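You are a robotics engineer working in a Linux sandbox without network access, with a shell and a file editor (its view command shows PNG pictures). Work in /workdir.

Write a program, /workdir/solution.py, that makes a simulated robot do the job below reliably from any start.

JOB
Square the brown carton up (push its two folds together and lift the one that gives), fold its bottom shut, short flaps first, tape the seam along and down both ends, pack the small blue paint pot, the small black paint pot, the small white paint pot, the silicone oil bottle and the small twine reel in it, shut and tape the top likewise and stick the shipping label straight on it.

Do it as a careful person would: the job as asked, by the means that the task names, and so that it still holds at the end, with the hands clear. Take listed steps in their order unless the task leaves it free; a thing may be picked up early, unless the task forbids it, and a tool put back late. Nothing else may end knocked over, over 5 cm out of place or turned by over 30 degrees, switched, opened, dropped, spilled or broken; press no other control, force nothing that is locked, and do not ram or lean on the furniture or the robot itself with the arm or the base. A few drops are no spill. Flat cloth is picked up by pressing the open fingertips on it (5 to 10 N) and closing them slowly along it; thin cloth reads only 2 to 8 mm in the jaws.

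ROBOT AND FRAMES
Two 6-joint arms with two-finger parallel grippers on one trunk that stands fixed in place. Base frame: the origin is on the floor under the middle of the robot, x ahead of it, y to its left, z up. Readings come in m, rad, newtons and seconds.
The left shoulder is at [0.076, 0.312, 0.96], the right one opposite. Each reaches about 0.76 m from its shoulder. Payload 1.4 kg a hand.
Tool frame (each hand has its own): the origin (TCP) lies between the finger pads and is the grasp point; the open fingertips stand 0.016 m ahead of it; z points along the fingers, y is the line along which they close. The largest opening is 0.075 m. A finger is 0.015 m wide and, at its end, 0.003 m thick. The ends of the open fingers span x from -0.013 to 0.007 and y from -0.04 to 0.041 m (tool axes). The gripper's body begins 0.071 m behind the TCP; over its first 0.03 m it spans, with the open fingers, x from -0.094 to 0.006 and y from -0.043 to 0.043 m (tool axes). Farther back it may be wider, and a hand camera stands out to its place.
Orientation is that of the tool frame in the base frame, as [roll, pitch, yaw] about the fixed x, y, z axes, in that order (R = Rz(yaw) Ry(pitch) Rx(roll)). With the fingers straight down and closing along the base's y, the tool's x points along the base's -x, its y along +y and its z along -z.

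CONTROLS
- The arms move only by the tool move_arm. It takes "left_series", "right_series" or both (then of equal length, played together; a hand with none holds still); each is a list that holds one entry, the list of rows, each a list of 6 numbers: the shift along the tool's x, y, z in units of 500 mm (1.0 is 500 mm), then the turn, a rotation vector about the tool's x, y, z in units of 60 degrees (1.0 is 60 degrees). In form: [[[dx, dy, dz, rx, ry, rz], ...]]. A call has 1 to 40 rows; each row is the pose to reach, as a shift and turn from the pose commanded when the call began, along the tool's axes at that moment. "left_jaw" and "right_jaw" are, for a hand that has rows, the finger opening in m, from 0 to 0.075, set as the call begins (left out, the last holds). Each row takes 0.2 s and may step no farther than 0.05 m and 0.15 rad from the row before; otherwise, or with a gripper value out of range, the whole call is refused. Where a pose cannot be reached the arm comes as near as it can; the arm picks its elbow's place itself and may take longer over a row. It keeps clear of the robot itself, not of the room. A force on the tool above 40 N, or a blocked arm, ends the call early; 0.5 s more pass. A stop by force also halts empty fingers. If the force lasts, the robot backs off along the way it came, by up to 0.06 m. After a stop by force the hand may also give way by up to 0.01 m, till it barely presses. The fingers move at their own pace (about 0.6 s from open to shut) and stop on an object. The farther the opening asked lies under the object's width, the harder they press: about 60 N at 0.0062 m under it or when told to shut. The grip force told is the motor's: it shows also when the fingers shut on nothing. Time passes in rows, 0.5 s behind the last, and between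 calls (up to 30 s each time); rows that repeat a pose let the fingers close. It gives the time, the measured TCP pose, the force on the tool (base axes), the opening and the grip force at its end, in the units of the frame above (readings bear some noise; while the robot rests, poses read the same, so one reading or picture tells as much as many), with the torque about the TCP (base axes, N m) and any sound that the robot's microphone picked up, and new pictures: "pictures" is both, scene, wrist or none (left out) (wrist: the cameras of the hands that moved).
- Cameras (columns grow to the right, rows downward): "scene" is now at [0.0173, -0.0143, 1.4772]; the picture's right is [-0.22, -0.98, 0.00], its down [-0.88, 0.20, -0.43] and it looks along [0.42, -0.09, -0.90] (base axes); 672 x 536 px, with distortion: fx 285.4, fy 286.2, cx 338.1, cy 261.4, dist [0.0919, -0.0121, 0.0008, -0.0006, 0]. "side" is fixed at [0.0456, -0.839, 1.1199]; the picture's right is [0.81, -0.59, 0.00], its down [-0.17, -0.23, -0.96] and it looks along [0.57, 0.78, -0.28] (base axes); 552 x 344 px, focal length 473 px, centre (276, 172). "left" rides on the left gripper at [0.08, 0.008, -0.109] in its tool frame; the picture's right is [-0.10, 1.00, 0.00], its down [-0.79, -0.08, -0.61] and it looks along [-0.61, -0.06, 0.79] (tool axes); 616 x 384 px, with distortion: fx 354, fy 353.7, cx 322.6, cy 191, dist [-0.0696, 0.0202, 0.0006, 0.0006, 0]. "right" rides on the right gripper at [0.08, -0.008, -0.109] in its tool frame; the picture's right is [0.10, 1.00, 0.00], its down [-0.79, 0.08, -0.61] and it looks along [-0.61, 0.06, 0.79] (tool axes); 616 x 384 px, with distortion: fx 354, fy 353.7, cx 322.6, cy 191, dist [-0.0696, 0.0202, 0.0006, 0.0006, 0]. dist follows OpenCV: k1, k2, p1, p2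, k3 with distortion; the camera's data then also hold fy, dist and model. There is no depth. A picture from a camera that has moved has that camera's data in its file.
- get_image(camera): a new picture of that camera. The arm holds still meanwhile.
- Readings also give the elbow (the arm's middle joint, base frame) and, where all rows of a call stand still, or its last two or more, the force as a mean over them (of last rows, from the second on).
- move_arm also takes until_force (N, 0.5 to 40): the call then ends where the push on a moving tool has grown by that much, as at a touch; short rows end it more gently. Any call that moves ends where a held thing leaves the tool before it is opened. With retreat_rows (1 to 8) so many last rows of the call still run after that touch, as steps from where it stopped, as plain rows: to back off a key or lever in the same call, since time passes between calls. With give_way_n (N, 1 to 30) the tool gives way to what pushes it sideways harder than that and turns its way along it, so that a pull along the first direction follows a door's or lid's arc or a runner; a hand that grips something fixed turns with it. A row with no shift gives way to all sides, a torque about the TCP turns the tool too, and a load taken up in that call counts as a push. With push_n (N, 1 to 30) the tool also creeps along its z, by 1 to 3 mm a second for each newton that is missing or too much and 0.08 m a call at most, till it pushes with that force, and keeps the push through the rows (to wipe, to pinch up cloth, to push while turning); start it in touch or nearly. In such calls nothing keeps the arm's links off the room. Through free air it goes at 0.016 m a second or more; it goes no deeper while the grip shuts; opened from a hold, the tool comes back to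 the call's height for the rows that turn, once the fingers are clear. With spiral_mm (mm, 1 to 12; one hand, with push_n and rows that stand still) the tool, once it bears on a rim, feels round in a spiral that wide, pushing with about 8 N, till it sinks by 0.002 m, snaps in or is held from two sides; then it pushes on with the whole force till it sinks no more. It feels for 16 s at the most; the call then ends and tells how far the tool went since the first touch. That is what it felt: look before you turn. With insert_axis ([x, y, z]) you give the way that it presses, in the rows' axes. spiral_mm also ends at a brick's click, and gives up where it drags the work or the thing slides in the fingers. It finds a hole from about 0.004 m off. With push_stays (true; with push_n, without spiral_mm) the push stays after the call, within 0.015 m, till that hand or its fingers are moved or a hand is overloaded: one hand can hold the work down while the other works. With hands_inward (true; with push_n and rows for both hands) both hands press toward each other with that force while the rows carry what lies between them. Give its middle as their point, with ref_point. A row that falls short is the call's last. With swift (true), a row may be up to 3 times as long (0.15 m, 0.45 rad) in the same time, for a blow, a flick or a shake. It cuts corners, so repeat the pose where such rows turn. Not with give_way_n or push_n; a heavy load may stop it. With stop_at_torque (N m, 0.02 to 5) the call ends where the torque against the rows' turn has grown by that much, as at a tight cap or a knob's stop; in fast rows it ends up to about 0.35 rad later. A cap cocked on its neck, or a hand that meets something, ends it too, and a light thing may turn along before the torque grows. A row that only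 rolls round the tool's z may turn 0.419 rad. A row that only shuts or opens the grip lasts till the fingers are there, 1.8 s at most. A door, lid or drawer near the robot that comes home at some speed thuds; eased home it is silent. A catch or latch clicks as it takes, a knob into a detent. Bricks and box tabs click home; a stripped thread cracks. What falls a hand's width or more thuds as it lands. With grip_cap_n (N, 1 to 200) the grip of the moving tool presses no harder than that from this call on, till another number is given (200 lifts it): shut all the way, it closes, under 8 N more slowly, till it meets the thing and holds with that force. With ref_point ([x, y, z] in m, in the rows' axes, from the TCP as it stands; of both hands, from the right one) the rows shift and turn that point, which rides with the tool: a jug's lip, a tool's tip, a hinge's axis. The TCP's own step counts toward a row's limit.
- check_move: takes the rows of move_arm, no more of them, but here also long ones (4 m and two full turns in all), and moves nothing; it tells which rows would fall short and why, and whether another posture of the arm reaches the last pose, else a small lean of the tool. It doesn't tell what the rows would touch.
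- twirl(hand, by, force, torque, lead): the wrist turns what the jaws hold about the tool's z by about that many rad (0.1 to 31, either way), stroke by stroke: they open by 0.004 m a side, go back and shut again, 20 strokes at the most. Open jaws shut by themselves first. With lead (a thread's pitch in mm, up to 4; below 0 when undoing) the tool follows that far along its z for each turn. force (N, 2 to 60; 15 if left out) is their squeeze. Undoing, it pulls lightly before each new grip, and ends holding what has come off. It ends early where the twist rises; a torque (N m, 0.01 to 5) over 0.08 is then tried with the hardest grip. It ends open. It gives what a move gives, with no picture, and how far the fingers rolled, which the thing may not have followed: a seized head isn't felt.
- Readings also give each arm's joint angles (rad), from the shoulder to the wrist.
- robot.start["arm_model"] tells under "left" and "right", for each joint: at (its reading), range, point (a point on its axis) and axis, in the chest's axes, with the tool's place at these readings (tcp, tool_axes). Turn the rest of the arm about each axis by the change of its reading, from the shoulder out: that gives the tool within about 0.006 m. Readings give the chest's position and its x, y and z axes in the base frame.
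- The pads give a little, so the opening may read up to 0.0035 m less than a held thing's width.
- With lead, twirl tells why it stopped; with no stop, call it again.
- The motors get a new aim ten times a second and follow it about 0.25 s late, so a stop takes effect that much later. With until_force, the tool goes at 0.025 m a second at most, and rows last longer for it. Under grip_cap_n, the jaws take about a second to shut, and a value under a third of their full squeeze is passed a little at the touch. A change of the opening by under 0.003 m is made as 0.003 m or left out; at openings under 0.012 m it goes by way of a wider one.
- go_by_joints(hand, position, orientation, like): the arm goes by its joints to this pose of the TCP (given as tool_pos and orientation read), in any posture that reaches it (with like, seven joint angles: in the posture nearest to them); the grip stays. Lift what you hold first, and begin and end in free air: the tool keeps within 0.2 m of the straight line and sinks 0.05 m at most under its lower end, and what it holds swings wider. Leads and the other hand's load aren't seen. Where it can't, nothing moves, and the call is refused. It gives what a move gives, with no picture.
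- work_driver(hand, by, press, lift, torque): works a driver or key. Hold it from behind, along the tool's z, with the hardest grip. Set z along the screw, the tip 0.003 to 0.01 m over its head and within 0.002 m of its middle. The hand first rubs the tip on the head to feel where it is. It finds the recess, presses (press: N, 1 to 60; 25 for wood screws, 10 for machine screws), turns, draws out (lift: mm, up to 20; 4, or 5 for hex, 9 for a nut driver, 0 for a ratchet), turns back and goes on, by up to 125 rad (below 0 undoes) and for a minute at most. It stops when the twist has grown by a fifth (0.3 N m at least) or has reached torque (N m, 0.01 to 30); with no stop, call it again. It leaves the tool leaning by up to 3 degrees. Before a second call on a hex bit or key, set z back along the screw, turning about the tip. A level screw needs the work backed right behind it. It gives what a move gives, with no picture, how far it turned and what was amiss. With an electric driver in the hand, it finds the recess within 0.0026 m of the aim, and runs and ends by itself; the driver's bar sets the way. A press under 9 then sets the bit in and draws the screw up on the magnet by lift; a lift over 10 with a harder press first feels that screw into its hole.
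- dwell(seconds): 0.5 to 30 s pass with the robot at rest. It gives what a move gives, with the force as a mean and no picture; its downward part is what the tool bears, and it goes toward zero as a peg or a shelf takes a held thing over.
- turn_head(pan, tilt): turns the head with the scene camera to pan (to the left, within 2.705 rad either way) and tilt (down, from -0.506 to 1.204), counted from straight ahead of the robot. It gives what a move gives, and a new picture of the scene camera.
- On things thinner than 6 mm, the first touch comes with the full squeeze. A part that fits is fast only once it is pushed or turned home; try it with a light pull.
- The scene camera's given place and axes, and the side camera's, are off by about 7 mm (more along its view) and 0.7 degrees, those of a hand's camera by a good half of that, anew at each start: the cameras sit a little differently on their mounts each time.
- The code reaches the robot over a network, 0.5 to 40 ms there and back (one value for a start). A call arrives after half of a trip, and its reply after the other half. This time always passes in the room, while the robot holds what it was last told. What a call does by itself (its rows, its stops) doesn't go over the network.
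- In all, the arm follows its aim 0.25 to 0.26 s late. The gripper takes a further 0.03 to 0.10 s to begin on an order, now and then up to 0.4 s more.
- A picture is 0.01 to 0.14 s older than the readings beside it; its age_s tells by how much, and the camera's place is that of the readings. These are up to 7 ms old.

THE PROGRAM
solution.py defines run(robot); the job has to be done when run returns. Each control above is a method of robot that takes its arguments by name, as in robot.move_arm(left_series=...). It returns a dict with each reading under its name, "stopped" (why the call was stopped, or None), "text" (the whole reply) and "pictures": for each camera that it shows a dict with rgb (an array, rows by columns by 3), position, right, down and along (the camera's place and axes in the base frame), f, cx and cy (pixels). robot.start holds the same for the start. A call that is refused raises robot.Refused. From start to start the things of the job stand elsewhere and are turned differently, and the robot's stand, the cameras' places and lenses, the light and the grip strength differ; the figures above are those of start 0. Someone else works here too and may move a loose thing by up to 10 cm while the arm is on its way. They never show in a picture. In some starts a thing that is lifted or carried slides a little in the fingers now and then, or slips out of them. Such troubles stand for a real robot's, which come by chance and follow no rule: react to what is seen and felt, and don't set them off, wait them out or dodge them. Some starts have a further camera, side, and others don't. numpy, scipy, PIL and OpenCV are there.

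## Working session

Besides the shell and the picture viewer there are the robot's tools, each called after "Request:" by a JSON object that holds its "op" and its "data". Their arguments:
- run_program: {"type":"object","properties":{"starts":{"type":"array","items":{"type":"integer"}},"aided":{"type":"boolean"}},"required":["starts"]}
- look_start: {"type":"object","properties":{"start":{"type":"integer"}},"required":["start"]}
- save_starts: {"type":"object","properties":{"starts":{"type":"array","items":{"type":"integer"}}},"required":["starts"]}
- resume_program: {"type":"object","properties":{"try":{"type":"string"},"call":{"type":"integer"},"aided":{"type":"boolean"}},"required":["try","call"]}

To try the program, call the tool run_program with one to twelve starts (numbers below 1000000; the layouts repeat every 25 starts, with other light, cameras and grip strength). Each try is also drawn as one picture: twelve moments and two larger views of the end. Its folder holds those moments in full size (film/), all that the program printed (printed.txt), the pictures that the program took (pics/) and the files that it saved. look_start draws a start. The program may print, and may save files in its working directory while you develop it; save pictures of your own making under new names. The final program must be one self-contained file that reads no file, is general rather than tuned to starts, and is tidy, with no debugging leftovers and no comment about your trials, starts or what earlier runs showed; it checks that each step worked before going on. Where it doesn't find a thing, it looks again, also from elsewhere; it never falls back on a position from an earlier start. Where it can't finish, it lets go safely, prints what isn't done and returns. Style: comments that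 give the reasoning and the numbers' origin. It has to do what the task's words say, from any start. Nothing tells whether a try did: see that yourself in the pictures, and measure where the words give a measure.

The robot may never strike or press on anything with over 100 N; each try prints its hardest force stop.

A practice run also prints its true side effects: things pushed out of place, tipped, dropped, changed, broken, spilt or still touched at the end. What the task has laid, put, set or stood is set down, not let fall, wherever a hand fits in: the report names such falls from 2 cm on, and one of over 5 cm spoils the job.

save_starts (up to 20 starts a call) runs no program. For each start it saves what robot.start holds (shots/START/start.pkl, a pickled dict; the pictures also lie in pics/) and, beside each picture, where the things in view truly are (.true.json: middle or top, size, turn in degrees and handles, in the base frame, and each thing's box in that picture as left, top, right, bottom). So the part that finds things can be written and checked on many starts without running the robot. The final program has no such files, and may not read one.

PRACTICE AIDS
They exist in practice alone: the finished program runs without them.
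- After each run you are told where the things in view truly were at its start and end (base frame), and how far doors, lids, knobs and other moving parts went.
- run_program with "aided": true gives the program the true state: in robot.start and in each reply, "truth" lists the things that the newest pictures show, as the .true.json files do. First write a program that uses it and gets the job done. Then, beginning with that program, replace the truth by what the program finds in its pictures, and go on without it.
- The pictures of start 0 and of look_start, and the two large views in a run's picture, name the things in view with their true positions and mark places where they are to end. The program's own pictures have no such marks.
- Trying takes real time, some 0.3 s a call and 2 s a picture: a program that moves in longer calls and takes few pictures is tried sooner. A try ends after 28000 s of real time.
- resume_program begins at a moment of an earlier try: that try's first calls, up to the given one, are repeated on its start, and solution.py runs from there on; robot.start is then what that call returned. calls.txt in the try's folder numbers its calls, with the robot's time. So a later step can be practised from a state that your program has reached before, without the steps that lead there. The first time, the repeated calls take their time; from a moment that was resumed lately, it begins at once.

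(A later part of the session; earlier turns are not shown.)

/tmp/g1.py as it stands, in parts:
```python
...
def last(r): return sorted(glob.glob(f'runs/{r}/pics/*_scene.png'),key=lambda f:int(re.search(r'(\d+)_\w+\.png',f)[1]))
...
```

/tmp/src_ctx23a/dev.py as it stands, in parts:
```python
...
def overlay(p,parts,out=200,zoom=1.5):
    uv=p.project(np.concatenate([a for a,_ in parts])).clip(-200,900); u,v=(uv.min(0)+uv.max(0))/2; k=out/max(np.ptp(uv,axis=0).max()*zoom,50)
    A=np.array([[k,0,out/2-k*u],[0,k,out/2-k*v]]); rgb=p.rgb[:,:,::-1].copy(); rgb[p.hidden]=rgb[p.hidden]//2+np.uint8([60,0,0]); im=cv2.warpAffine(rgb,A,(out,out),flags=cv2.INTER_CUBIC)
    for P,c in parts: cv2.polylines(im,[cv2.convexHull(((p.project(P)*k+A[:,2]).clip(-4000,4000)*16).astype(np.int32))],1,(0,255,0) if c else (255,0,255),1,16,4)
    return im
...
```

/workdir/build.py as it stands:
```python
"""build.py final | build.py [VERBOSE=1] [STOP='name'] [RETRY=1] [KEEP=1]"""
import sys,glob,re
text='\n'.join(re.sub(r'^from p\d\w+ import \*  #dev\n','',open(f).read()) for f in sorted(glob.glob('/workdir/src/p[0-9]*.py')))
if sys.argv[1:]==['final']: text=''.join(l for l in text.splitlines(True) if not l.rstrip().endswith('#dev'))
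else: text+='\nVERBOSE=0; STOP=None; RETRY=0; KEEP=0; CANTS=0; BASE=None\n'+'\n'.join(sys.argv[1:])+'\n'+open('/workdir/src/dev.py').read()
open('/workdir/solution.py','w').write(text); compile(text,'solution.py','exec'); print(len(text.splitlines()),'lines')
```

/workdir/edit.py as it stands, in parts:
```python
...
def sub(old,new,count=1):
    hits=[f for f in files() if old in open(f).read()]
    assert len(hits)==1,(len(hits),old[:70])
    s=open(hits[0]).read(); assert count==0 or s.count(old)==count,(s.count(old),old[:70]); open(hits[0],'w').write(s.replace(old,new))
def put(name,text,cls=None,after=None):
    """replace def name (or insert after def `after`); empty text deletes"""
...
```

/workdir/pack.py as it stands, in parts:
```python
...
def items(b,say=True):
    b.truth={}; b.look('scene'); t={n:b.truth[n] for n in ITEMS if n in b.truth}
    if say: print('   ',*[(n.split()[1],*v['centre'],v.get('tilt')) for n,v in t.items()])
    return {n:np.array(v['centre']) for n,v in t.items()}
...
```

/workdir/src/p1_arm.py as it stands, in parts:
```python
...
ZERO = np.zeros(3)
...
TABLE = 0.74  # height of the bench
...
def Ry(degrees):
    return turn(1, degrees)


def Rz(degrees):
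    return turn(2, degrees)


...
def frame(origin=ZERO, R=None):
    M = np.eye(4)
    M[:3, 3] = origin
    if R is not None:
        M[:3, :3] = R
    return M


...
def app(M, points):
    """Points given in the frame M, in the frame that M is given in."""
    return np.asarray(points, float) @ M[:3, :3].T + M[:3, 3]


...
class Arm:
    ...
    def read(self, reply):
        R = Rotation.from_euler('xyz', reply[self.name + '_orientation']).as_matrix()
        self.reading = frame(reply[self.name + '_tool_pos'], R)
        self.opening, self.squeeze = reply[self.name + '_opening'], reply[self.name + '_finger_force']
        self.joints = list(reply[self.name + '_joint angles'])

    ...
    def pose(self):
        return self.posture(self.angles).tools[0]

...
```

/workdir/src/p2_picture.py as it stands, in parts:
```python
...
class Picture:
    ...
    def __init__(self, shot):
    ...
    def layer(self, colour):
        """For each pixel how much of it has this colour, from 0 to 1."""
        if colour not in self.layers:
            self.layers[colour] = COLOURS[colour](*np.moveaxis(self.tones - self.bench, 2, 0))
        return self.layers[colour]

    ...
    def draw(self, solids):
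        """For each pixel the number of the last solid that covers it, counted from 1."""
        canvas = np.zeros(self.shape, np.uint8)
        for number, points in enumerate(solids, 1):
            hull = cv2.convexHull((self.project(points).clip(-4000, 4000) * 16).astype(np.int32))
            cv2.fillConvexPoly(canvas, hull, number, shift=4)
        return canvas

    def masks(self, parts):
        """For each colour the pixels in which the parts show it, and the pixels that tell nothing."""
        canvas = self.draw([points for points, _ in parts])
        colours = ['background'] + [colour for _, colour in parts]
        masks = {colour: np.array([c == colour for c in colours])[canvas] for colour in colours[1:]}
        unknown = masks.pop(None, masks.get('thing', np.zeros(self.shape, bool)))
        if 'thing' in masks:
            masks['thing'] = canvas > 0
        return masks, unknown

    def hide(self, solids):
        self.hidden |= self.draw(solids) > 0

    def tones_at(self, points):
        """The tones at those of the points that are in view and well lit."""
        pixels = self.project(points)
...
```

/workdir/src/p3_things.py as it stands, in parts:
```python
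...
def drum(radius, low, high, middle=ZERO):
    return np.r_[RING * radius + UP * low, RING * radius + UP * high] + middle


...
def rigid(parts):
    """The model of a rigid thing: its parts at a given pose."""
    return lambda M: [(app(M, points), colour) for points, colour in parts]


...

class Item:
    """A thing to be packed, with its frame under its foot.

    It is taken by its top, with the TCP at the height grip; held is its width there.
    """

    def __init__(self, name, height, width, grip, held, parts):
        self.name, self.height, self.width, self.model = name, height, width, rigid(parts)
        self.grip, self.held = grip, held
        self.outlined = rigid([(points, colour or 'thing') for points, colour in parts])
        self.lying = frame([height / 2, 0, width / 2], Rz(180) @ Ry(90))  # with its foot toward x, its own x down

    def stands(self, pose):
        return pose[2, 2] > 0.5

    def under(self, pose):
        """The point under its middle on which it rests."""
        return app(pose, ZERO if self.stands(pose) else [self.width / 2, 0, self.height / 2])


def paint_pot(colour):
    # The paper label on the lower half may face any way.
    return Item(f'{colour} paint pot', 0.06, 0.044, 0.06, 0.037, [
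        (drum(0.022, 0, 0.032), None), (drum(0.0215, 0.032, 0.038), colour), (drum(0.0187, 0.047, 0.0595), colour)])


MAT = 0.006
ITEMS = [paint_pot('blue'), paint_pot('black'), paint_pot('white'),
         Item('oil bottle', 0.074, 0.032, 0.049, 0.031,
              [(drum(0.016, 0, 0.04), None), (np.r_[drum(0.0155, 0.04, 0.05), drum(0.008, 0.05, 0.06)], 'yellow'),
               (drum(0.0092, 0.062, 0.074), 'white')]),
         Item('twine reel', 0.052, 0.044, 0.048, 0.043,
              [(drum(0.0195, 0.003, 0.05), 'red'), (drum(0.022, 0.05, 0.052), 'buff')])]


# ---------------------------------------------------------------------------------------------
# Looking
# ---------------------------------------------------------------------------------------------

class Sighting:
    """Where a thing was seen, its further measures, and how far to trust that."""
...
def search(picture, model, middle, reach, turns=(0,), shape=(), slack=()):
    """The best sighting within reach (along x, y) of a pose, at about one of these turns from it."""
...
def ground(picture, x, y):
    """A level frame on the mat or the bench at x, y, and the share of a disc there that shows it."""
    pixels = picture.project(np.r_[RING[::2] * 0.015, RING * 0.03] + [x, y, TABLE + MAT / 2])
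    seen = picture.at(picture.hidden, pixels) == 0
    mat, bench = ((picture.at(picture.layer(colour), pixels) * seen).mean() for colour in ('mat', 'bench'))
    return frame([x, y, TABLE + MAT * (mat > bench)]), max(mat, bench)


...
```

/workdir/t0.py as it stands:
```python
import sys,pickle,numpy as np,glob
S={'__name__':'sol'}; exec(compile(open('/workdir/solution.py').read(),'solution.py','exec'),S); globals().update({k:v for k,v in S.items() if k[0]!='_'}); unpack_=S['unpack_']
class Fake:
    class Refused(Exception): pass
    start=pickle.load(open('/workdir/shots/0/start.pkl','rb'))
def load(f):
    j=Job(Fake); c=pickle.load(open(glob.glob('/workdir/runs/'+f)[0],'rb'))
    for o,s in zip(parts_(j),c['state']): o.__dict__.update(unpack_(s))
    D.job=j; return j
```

View /workdir/v/m.png

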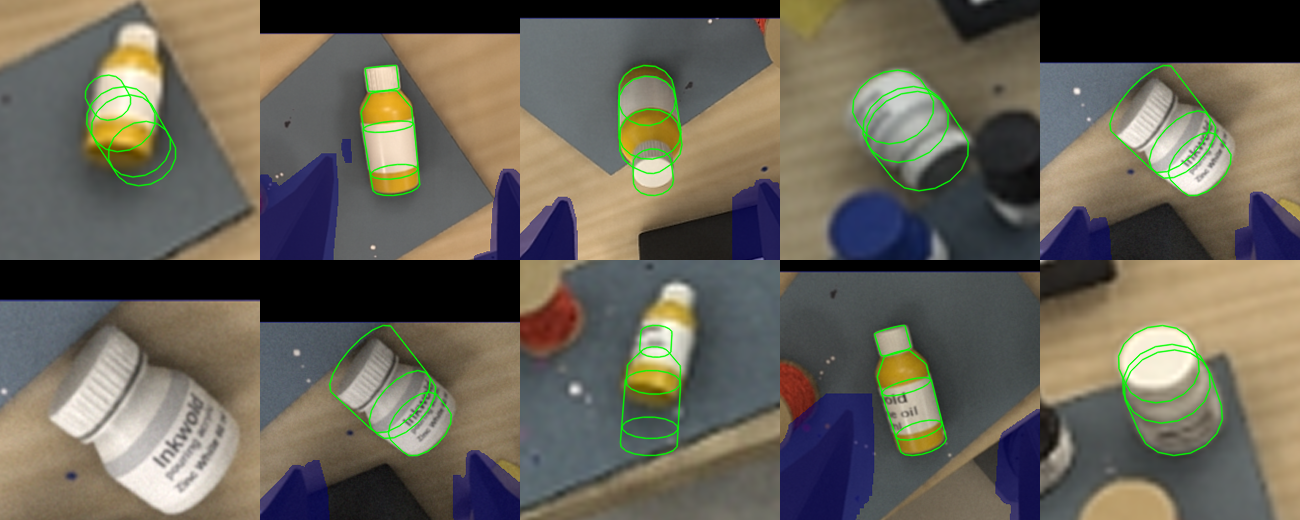

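```bash
cd /workdir && cat > /tmp/t3.py <<'EOF'
exec(open('t0.py').read())
rows=[]
for f,x,y,h in [('105_start26/see0602_123',0.467,0.08,-19),('141_start167/see0611_124',0.459,0.046,-26),('141_start154/see0699_152',0.52,0.153,-160),('141_start154/see0586_116',0.517,0.145,-160)]:
    d,what,M,shape,t=pickle.load(open('runs/'+f+'.pkl','rb'))
    it=[i for i in ITEMS if i.name==what][0]
    p=object.__new__(Picture); p.__dict__.update(d)
    P=frame([x,y,TABLE+0.004],Rz(h+180))@it.lying
    s=search(p,it.outlined,P,(0.01,0.01)); print(f,it.under(s.pose),s.share,s.score,s.doubt)
    r=[overlay(p,it.outlined(s.pose),220,2)]; rgb=p.rgb
    for c in ('thing','white','yellow','bench','mat'):
        p.rgb=np.repeat((p.layer(c)*255).astype(np.uint8)[...,None],3,2); r.append(overlay(p,it.outlined(s.pose),220,2))
    rows.append(np.hstack(r))
cv2.imwrite('v/m.png',np.vstack(rows))
EOF
python /tmp/t3.py
```

```text
105_start26/see0602_123 [0.44  0.088 0.744] 0.38666666666666666 0.5479117731253306 [0.002 0.004 4.989]
141_start167/see0611_124 [0.433 0.064 0.744] 0.44594594594594594 0.5664393603801727 [0.002 0.004 4.55 ]
141_start154/see0699_152 [0.518 0.153 0.744] 0.3939393939393939 0.7945535480976105 [0.001 0.001 1.744]
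141_start154/see0586_116 [0.534 0.15  0.744] 0.7428571428571429 0.7439927756786346 [0.002 0.002 3.587]
```

View /workdir/v/m.png

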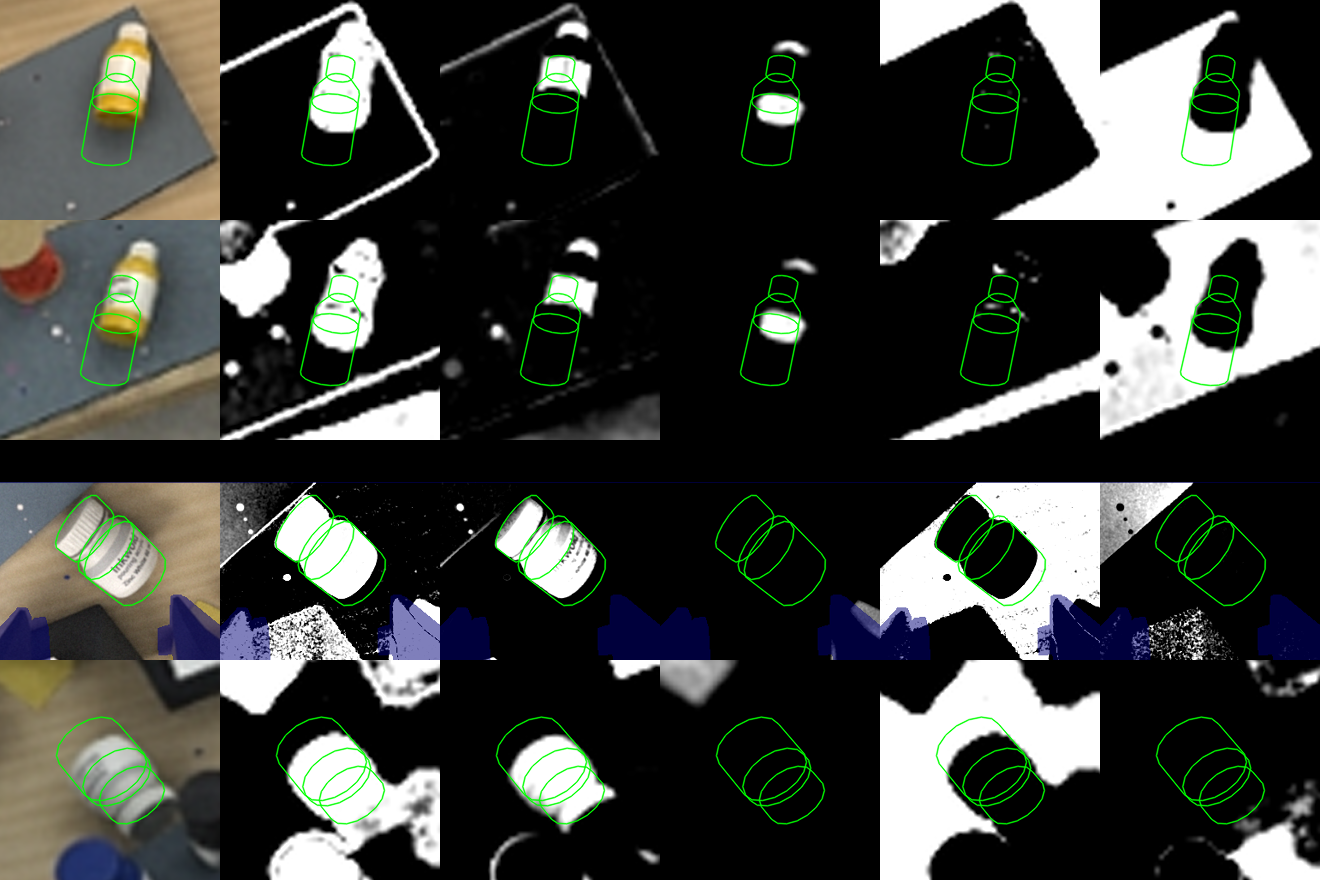

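```bash
cd /workdir && cat > /tmp/e.py <<'EOF'
from edit import *
put('masks','''
    def masks(self, parts):
        """For each colour the pixels in which the parts show it, and the pixels that tell nothing."""
        outlined = any(colour == 'thing' for _, colour in parts)
        if outlined:
            # Such a thing may lie any way round, so its nearer parts are drawn last.
            parts = sorted(parts, key=lambda part: -np.linalg.norm(part[0].mean(0) - self.pose[:3, 3]))
        canvas = self.draw([points for points, _ in parts])
        colours = ['background'] + [colour for _, colour in parts]
        masks = {colour: np.array([c == colour for c in colours])[canvas] for colour in colours[1:]}
        unknown = masks.pop('thing' if outlined else None, np.zeros(self.shape, bool))
        if outlined:
            masks['thing'] = canvas > 0
        return masks, unknown
''')
sub('''        self.outlined = rigid([(points, colour or 'thing') for points, colour in parts])
''','''        self.outlined = rigid([*[(points, colour or 'thing') for points, colour in parts], (joint, 'thing')])
''')
sub('''    def __init__(self, name, height, width, grip, held, parts):''','''    def __init__(self, name, height, width, grip, held, parts, joint):''')
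sub('''(drum(0.0187, 0.047, 0.0595), colour)])''','''(drum(0.0187, 0.047, 0.0595), colour)],
        np.r_[drum(0.021, 0.038, 0.039), drum(0.016, 0.045, 0.047)])''')
sub('''(drum(0.0092, 0.062, 0.074), 'white')]),''','''(drum(0.0092, 0.062, 0.074), 'white')], drum(0.008, 0.06, 0.062)),''')
sub('''(drum(0.022, 0.05, 0.052), 'buff')])]''','''(drum(0.022, 0.05, 0.052), 'buff')], drum(0.0195, 0.002, 0.003))]''')
EOF
git diff 2>/dev/null | head -1; PYTHONPATH=. python /tmp/e.py && python build.py VERBOSE=1 RETRY=1 && sed -i '/^oil/d; /699. in f/d' /tmp/t2.py && python /tmp/t2.py
```

```text
2907 lines
26/see0602_123 oil b scene [0.47, 0.086] 90 70.0 | [0.435 0.076] 0 0.49 0.53 2.1 | [0.426 0.09 ] -32 0.42 0.61 3.9 | [0.424 0.088] -18 0.33 0.58 4.8 8.4s
26/see0613_132 oil b hand [0.47, 0.086] 90 70.0 | [0.472 0.076] 0 0.31 0.46 0.8 | [0.467 0.08 ] -21 0.92 0.78 0.9 | [0.467 0.08 ] -19 0.95 0.79 0.8 2.4s
26/see0556_115 oil b hand [0.488, 0.127] 0 102.0 | [0.482 0.127] 0 0.88 0.80 0.6 | [0.506 0.117] 164 0.35 0.48 1.7 | [0.492 0.124] 152 0.30 0.38 1.2 2.3s
154/see0586_116 white scene [0.519, 0.167] 96 112.0 | [0.515 0.142] 0 0.84 0.83 1.7 | [0.534 0.15 ] -155 0.70 0.73 2.4 | [0.518 0.144] 29 0.83 0.80 2.5 6.3s
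154/see0699_152 white hand [0.519, 0.167] 96 112.0 | [0.506 0.163] 0 0.41 0.48 1.1 | [0.52  0.151] -159 0.40 0.81 1.2 | [0.517 0.151] 14 0.67 0.76 1.3 1.6s
154/see0721_162 white hand [0.519, 0.167] 96 111.0 | [0.507 0.161] 0 0.33 0.50 1.3 | [0.524 0.154] -157 0.56 0.66 1.0 | [0.516 0.151] 13 0.63 0.73 1.3 1.6s
167/see0611_124 oil b scene [0.469, 0.051] 90 -116.0 | [0.427 0.046] 0 0.41 0.53 2.2 | [0.421 0.067] -44 0.45 0.60 3.7 | [0.456 0.045] -22 0.88 0.61 2.3 7.8s
167/see0622_133 oil b hand [0.469, 0.051] 90 -116.0 | [0.463 0.045] 0 0.38 0.43 0.9 | [0.456 0.049] -26 0.92 0.79 0.8 | [0.456 0.049] -25 0.89 0.78 0.8 2.2s
168/see0600_122 blue  scene [0.347, 0.169] 96 147.0 | [0.515 0.011] 0 0.50 0.43 1.7 | [0.516 0.01 ] -171 0.57 0.39 1.8 | [0.525 0.011] 1 0.62 0.40 1.7 6.2s
```

View /workdir/v/m.png

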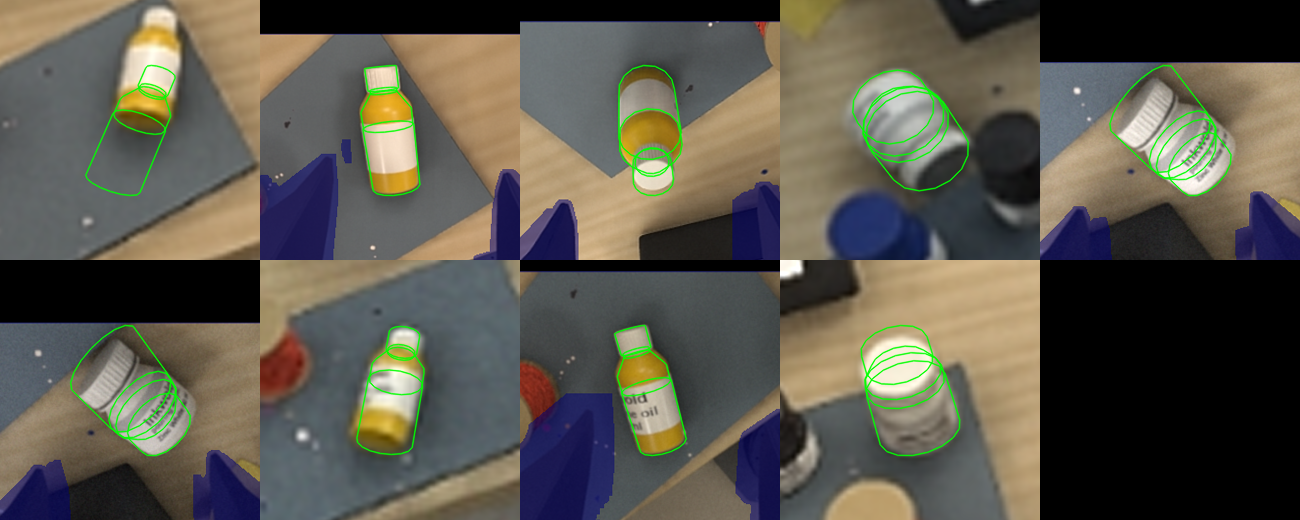

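```bash
cd /workdir && python - <<'EOF'
import re
f='src/p3_things.py'; s=open(f).read()
a=s.index('class Item:'); b=s.index('# ----',s.index("Item('twine reel'"))
s=s[:a]+'''class Item:
    """A thing to be packed, with its frame under its foot.

    It is taken by its top, with the TCP at the height grip; held is its width there. Standing, it is
    known by the parts of its top. Lying, it may hide those, so its whole outline counts.
    """

    def __init__(self, name, height, width, grip, held, parts, outline):
        self.name, self.height, self.width, self.grip, self.held = name, height, width, grip, held
        self.model, self.outlined = rigid(parts), rigid(outline)
        self.lying = frame([height / 2, 0, width / 2], Rz(180) @ Ry(90))  # with its foot toward x, its own x down

    @staticmethod
    def stands(pose):
        return pose[2, 2] > 0.5

    def under(self, pose):
        """The point under its middle on which it rests."""
        return app(pose, ZERO if self.stands(pose) else [self.width / 2, 0, self.height / 2])


def paint_pot(colour):
    # The paper label on the lower half may face any way.
    lid, body = drum(0.0187, 0.047, 0.0595), np.r_[drum(0.019, 0, 0), drum(0.0215, 0.003, 0.038), drum(0.016, 0.046, 0.046)]
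    return Item(f'{colour} paint pot', 0.06, 0.044, 0.06, 0.037,
                [(drum(0.022, 0, 0.032), None), (drum(0.0215, 0.032, 0.038), colour), (lid, colour)],
                [(body, 'thing'), (lid, colour)])


def oil_bottle():
    body, cap = drum(0.016, 0, 0.04), drum(0.0092, 0.062, 0.074)
    shoulder = np.r_[drum(0.0155, 0.04, 0.05), drum(0.008, 0.05, 0.06)]
    return Item('oil bottle', 0.074, 0.032, 0.049, 0.031, [(body, None), (shoulder, 'yellow'), (cap, 'white')],
                [(body, 'thing'), (shoulder, 'yellow'), (cap, 'thing')])


MAT = 0.006
REEL = [(drum(0.0195, 0.003, 0.05), 'red'), (drum(0.022, 0.05, 0.052), 'buff')]
ITEMS = [paint_pot('blue'), paint_pot('black'), paint_pot('white'), oil_bottle(),
         Item('twine reel', 0.052, 0.044, 0.048, 0.043, REEL, REEL)]


'''+s[b:]
open(f,'w').write(s)
EOF
python build.py VERBOSE=1 RETRY=1 && python /tmp/t2.py
```

```text
2913 lines
26/see0602_123 oil b scene [0.47, 0.086] 90 70.0 | [0.427 0.079] 0 0.49 0.61 3.0 | [0.446 0.081] 164 0.59 0.72 2.4 | [0.446 0.081] 164 0.60 0.73 2.3 4.7s
26/see0613_132 oil b hand [0.47, 0.086] 90 70.0 | [0.475 0.077] 0 0.36 0.52 0.9 | [0.468 0.08 ] -19 0.94 0.72 0.8 | [0.468 0.08 ] -19 0.94 0.73 0.8 1.3s
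26/see0556_115 oil b hand [0.488, 0.127] 0 102.0 | [0.482 0.127] 0 0.88 0.84 0.6 | [0.498 0.121] 160 0.32 0.61 1.2 | [0.492 0.125] 149 0.35 0.53 1.0 1.3s
154/see0586_116 white scene [0.519, 0.167] 96 112.0 | [0.515 0.142] 0 0.78 0.86 1.8 | [0.534 0.15 ] -155 0.61 0.74 2.6 | [0.518 0.144] 19 0.77 0.83 2.8 4.5s
154/see0699_152 white hand [0.519, 0.167] 96 112.0 | [0.507 0.162] 0 0.38 0.56 1.2 | [0.521 0.151] -157 0.52 0.80 1.1 | [0.517 0.15 ] 15 0.64 0.77 1.3 1.2s
154/see0721_162 white hand [0.519, 0.167] 96 111.0 | [0.507 0.161] 0 0.30 0.56 1.2 | [0.523 0.154] -158 0.48 0.67 1.2 | [0.516 0.151] 14 0.64 0.75 1.2 1.2s
167/see0611_124 oil b scene [0.469, 0.051] 90 -116.0 | [0.42  0.053] 0 0.51 0.55 3.5 | [0.441 0.054] 159 0.70 0.69 2.5 | [0.443 0.052] 152 0.71 0.69 2.3 4.4s
167/see0622_133 oil b hand [0.469, 0.051] 90 -116.0 | [0.464 0.044] 0 0.43 0.51 0.9 | [0.457 0.048] -25 0.89 0.74 0.9 | [0.457 0.049] -24 0.86 0.73 0.8 1.2s
168/see0600_122 blue  scene [0.347, 0.169] 96 147.0 | [0.513 0.011] 0 0.52 0.43 1.7 | [0.519 0.012] -180 0.52 0.41 1.8 | [0.522 0.011] 5 0.62 0.41 1.9 4.6s
```

View /workdir/v/m.png

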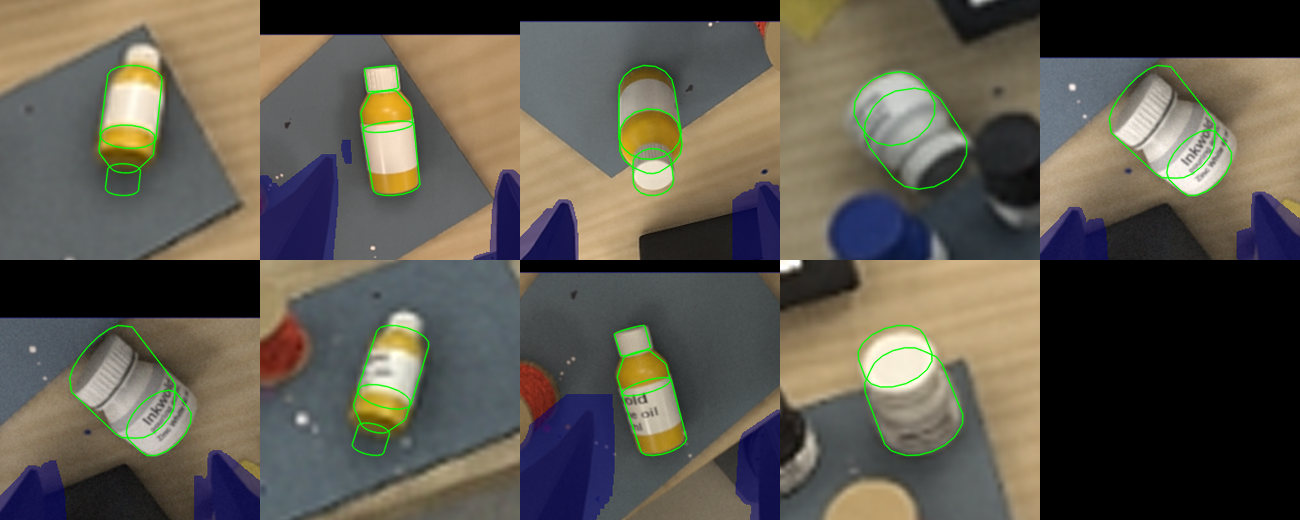

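```bash
cd /workdir && cat > /tmp/t2.py <<'EOF'
exec(open('t0.py').read())
import time
ims=[]
for f in ['105_start26/see0602_123','105_start26/see0613_132','105_start26/see0556_115','141_start154/see0586_116','141_start154/see0699_152','141_start154/see0721_162','141_start154/see0746_173','141_start167/see0611_124','141_start167/see0622_133','136_start106/see0615_140','136_start113/see0549_110','136_start113/see0587_128','136_start106/see0546_112','105_start26/see0522_105','105_start26/see0525_107']:
    d,what,M,shape,t=pickle.load(open('runs/'+f+'.pkl','rb'))
    it=[i for i in ITEMS if i.name==what][0]
    p=object.__new__(Picture); p.__dict__.update(d); t0=time.time()
    hand=p.shape[0]<400
    r=[search(p,it.outlined,frame(it.under(M))@A,(0.08,0.08) if hand else (0.24,0.24),T) for A,T in ((frame(),(0,)),(it.lying,range(0,360,30)))]
    b=max(r,key=lambda s:s.merit)
    sil=lambda M:[(q,'thing') for q,_ in it.outlined(M)]
    u=it.under(b.pose); u=ground(p,*u[:2])[0]
    h=np.degrees(np.arctan2(b.pose[1,2],b.pose[0,2]))+180
    r=[search(p,sil,u@A,(0.02,0.02)) for A in (frame(),frame(R=Rz(h))@it.lying,frame(R=Rz(h+180))@it.lying)]
    v=[x for n,x in t.items() if what in n]; v=v[0] if v else {}
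    print(f[9:],what[:5],'hand' if hand else 'scene',v.get('centre',[0,0])[:2],v.get('tilt'),v.get('yaw'),round(b.score,2),*[f'| {it.under(s.pose)[:2]} {np.degrees(np.arctan2(s.pose[1,2],s.pose[0,2])):.0f} {s.share:.2f} {s.score:.2f} {s.doubt[:2].max()*1e3:.1f}' for s in r],f'{time.time()-t0:.1f}s')
    b=max(r,key=lambda s:s.merit); ims.append(overlay(p,it.outlined(b.pose),200,2.0))
while len(ims)%8: ims.append(ims[0]*0)
cv2.imwrite('v/m.png',np.vstack([np.hstack(ims[i:i+8]) for i in range(0,len(ims),8)]))
EOF
python /tmp/t2.py
```

```text
26/see0602_123 oil b scene [0.47, 0.086] 90 70.0 0.72 | [0.441 0.081] 0 0.45 0.63 1.7 | [0.457 0.074] 164 0.73 0.77 2.0 | [0.462 0.076] -17 0.84 0.83 1.9 3.9s
26/see0613_132 oil b hand [0.47, 0.086] 90 70.0 0.73 | [0.456 0.078] 0 0.35 0.61 0.8 | [0.468 0.081] -18 0.79 0.81 1.0 | [0.448 0.086] 162 0.43 0.66 0.8 0.7s
26/see0556_115 oil b hand [0.488, 0.127] 0 102.0 0.84 | [0.482 0.127] 0 0.89 0.90 0.5 | [0.504 0.126] -2 0.26 0.56 1.0 | [0.484 0.13 ] 179 0.26 0.46 3.9 0.8s
154/see0586_116 white scene [0.519, 0.167] 96 112.0 0.86 | [0.517 0.142] 0 0.69 0.76 1.9 | [0.518 0.145] 2 0.56 0.68 3.6 | [0.518 0.146] -177 0.62 0.70 2.9 3.8s
154/see0699_152 white hand [0.519, 0.167] 96 112.0 0.77 | [0.509 0.16 ] 0 0.33 0.50 1.1 | [0.517 0.15 ] 13 0.60 0.76 1.4 | [0.516 0.15 ] -159 0.78 0.87 0.8 0.8s
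154/see0721_162 white hand [0.519, 0.167] 96 111.0 0.75 | [0.508 0.161] 0 0.37 0.49 1.1 | [0.516 0.151] 13 0.62 0.76 1.3 | [0.516 0.151] -159 0.80 0.86 0.8 0.8s
154/see0746_173 white hand [0.518, 0.162] 96 107.0 0.77 | [0.508 0.153] 0 0.35 0.56 1.0 | [0.516 0.145] 9 0.63 0.77 1.2 | [0.515 0.145] -163 0.78 0.87 0.8 0.8s
167/see0611_124 oil b scene [0.469, 0.051] 90 -116.0 0.69 | [0.434 0.056] 0 0.48 0.62 1.9 | [0.45  0.049] 155 0.82 0.84 2.2 | [0.455 0.048] -25 0.88 0.89 2.1 3.7s
167/see0622_133 oil b hand [0.469, 0.051] 90 -116.0 0.74 | [0.446 0.048] 0 0.34 0.60 0.8 | [0.457 0.049] -25 0.81 0.82 1.0 | [0.438 0.057] 156 0.53 0.66 1.1 0.8s
106/see0615_140 black hand [0.434, 0.172] 0 -93.0 0.52 | [0.439 0.167] 0 0.67 0.64 0.5 | [0.441 0.158] 108 0.52 0.54 1.7 | [0.441 0.158] -72 0.52 0.57 1.2 0.8s
113/see0549_110 black hand [0.443, 0.164] 0 -83.0 0.73 | [0.453 0.172] 0 0.64 0.70 0.6 | [0.457 0.18 ] 0 0.36 0.47 1.1 | [0.443 0.18 ] 178 0.33 0.52 1.8 0.8s
113/see0587_128 black hand [0.457, 0.156] 0 -106.0 0.82 | [0.467 0.161] 0 0.78 0.74 0.5 | [0.472 0.171] 3 0.44 0.44 1.1 | [0.457 0.171] 179 0.38 0.49 2.0 0.8s
106/see0546_112 blue  scene [0.421, 0.225] 0 -123.0 0.87 | [0.418 0.221] 0 0.95 0.81 1.2 | [0.424 0.224] 2 0.57 0.60 3.0 | [0.424 0.223] -178 0.57 0.61 2.6 4.0s
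26/see0522_105 white scene [0.414, 0.12] 0 91.0 0.89 | [0.409 0.11 ] 0 0.93 0.87 1.3 | [0.418 0.107] 0 0.50 0.68 1.7 | [0.417 0.107] -178 0.55 0.67 3.4 3.9s
26/see0525_107 white hand [0.414, 0.12] 0 91.0 0.81 | [0.411 0.115] 0 0.94 0.87 0.5 | [0.413 0.115] -2 0.28 0.64 2.9 | [0.402 0.119] -180 0.37 0.62 1.7 0.8s
```

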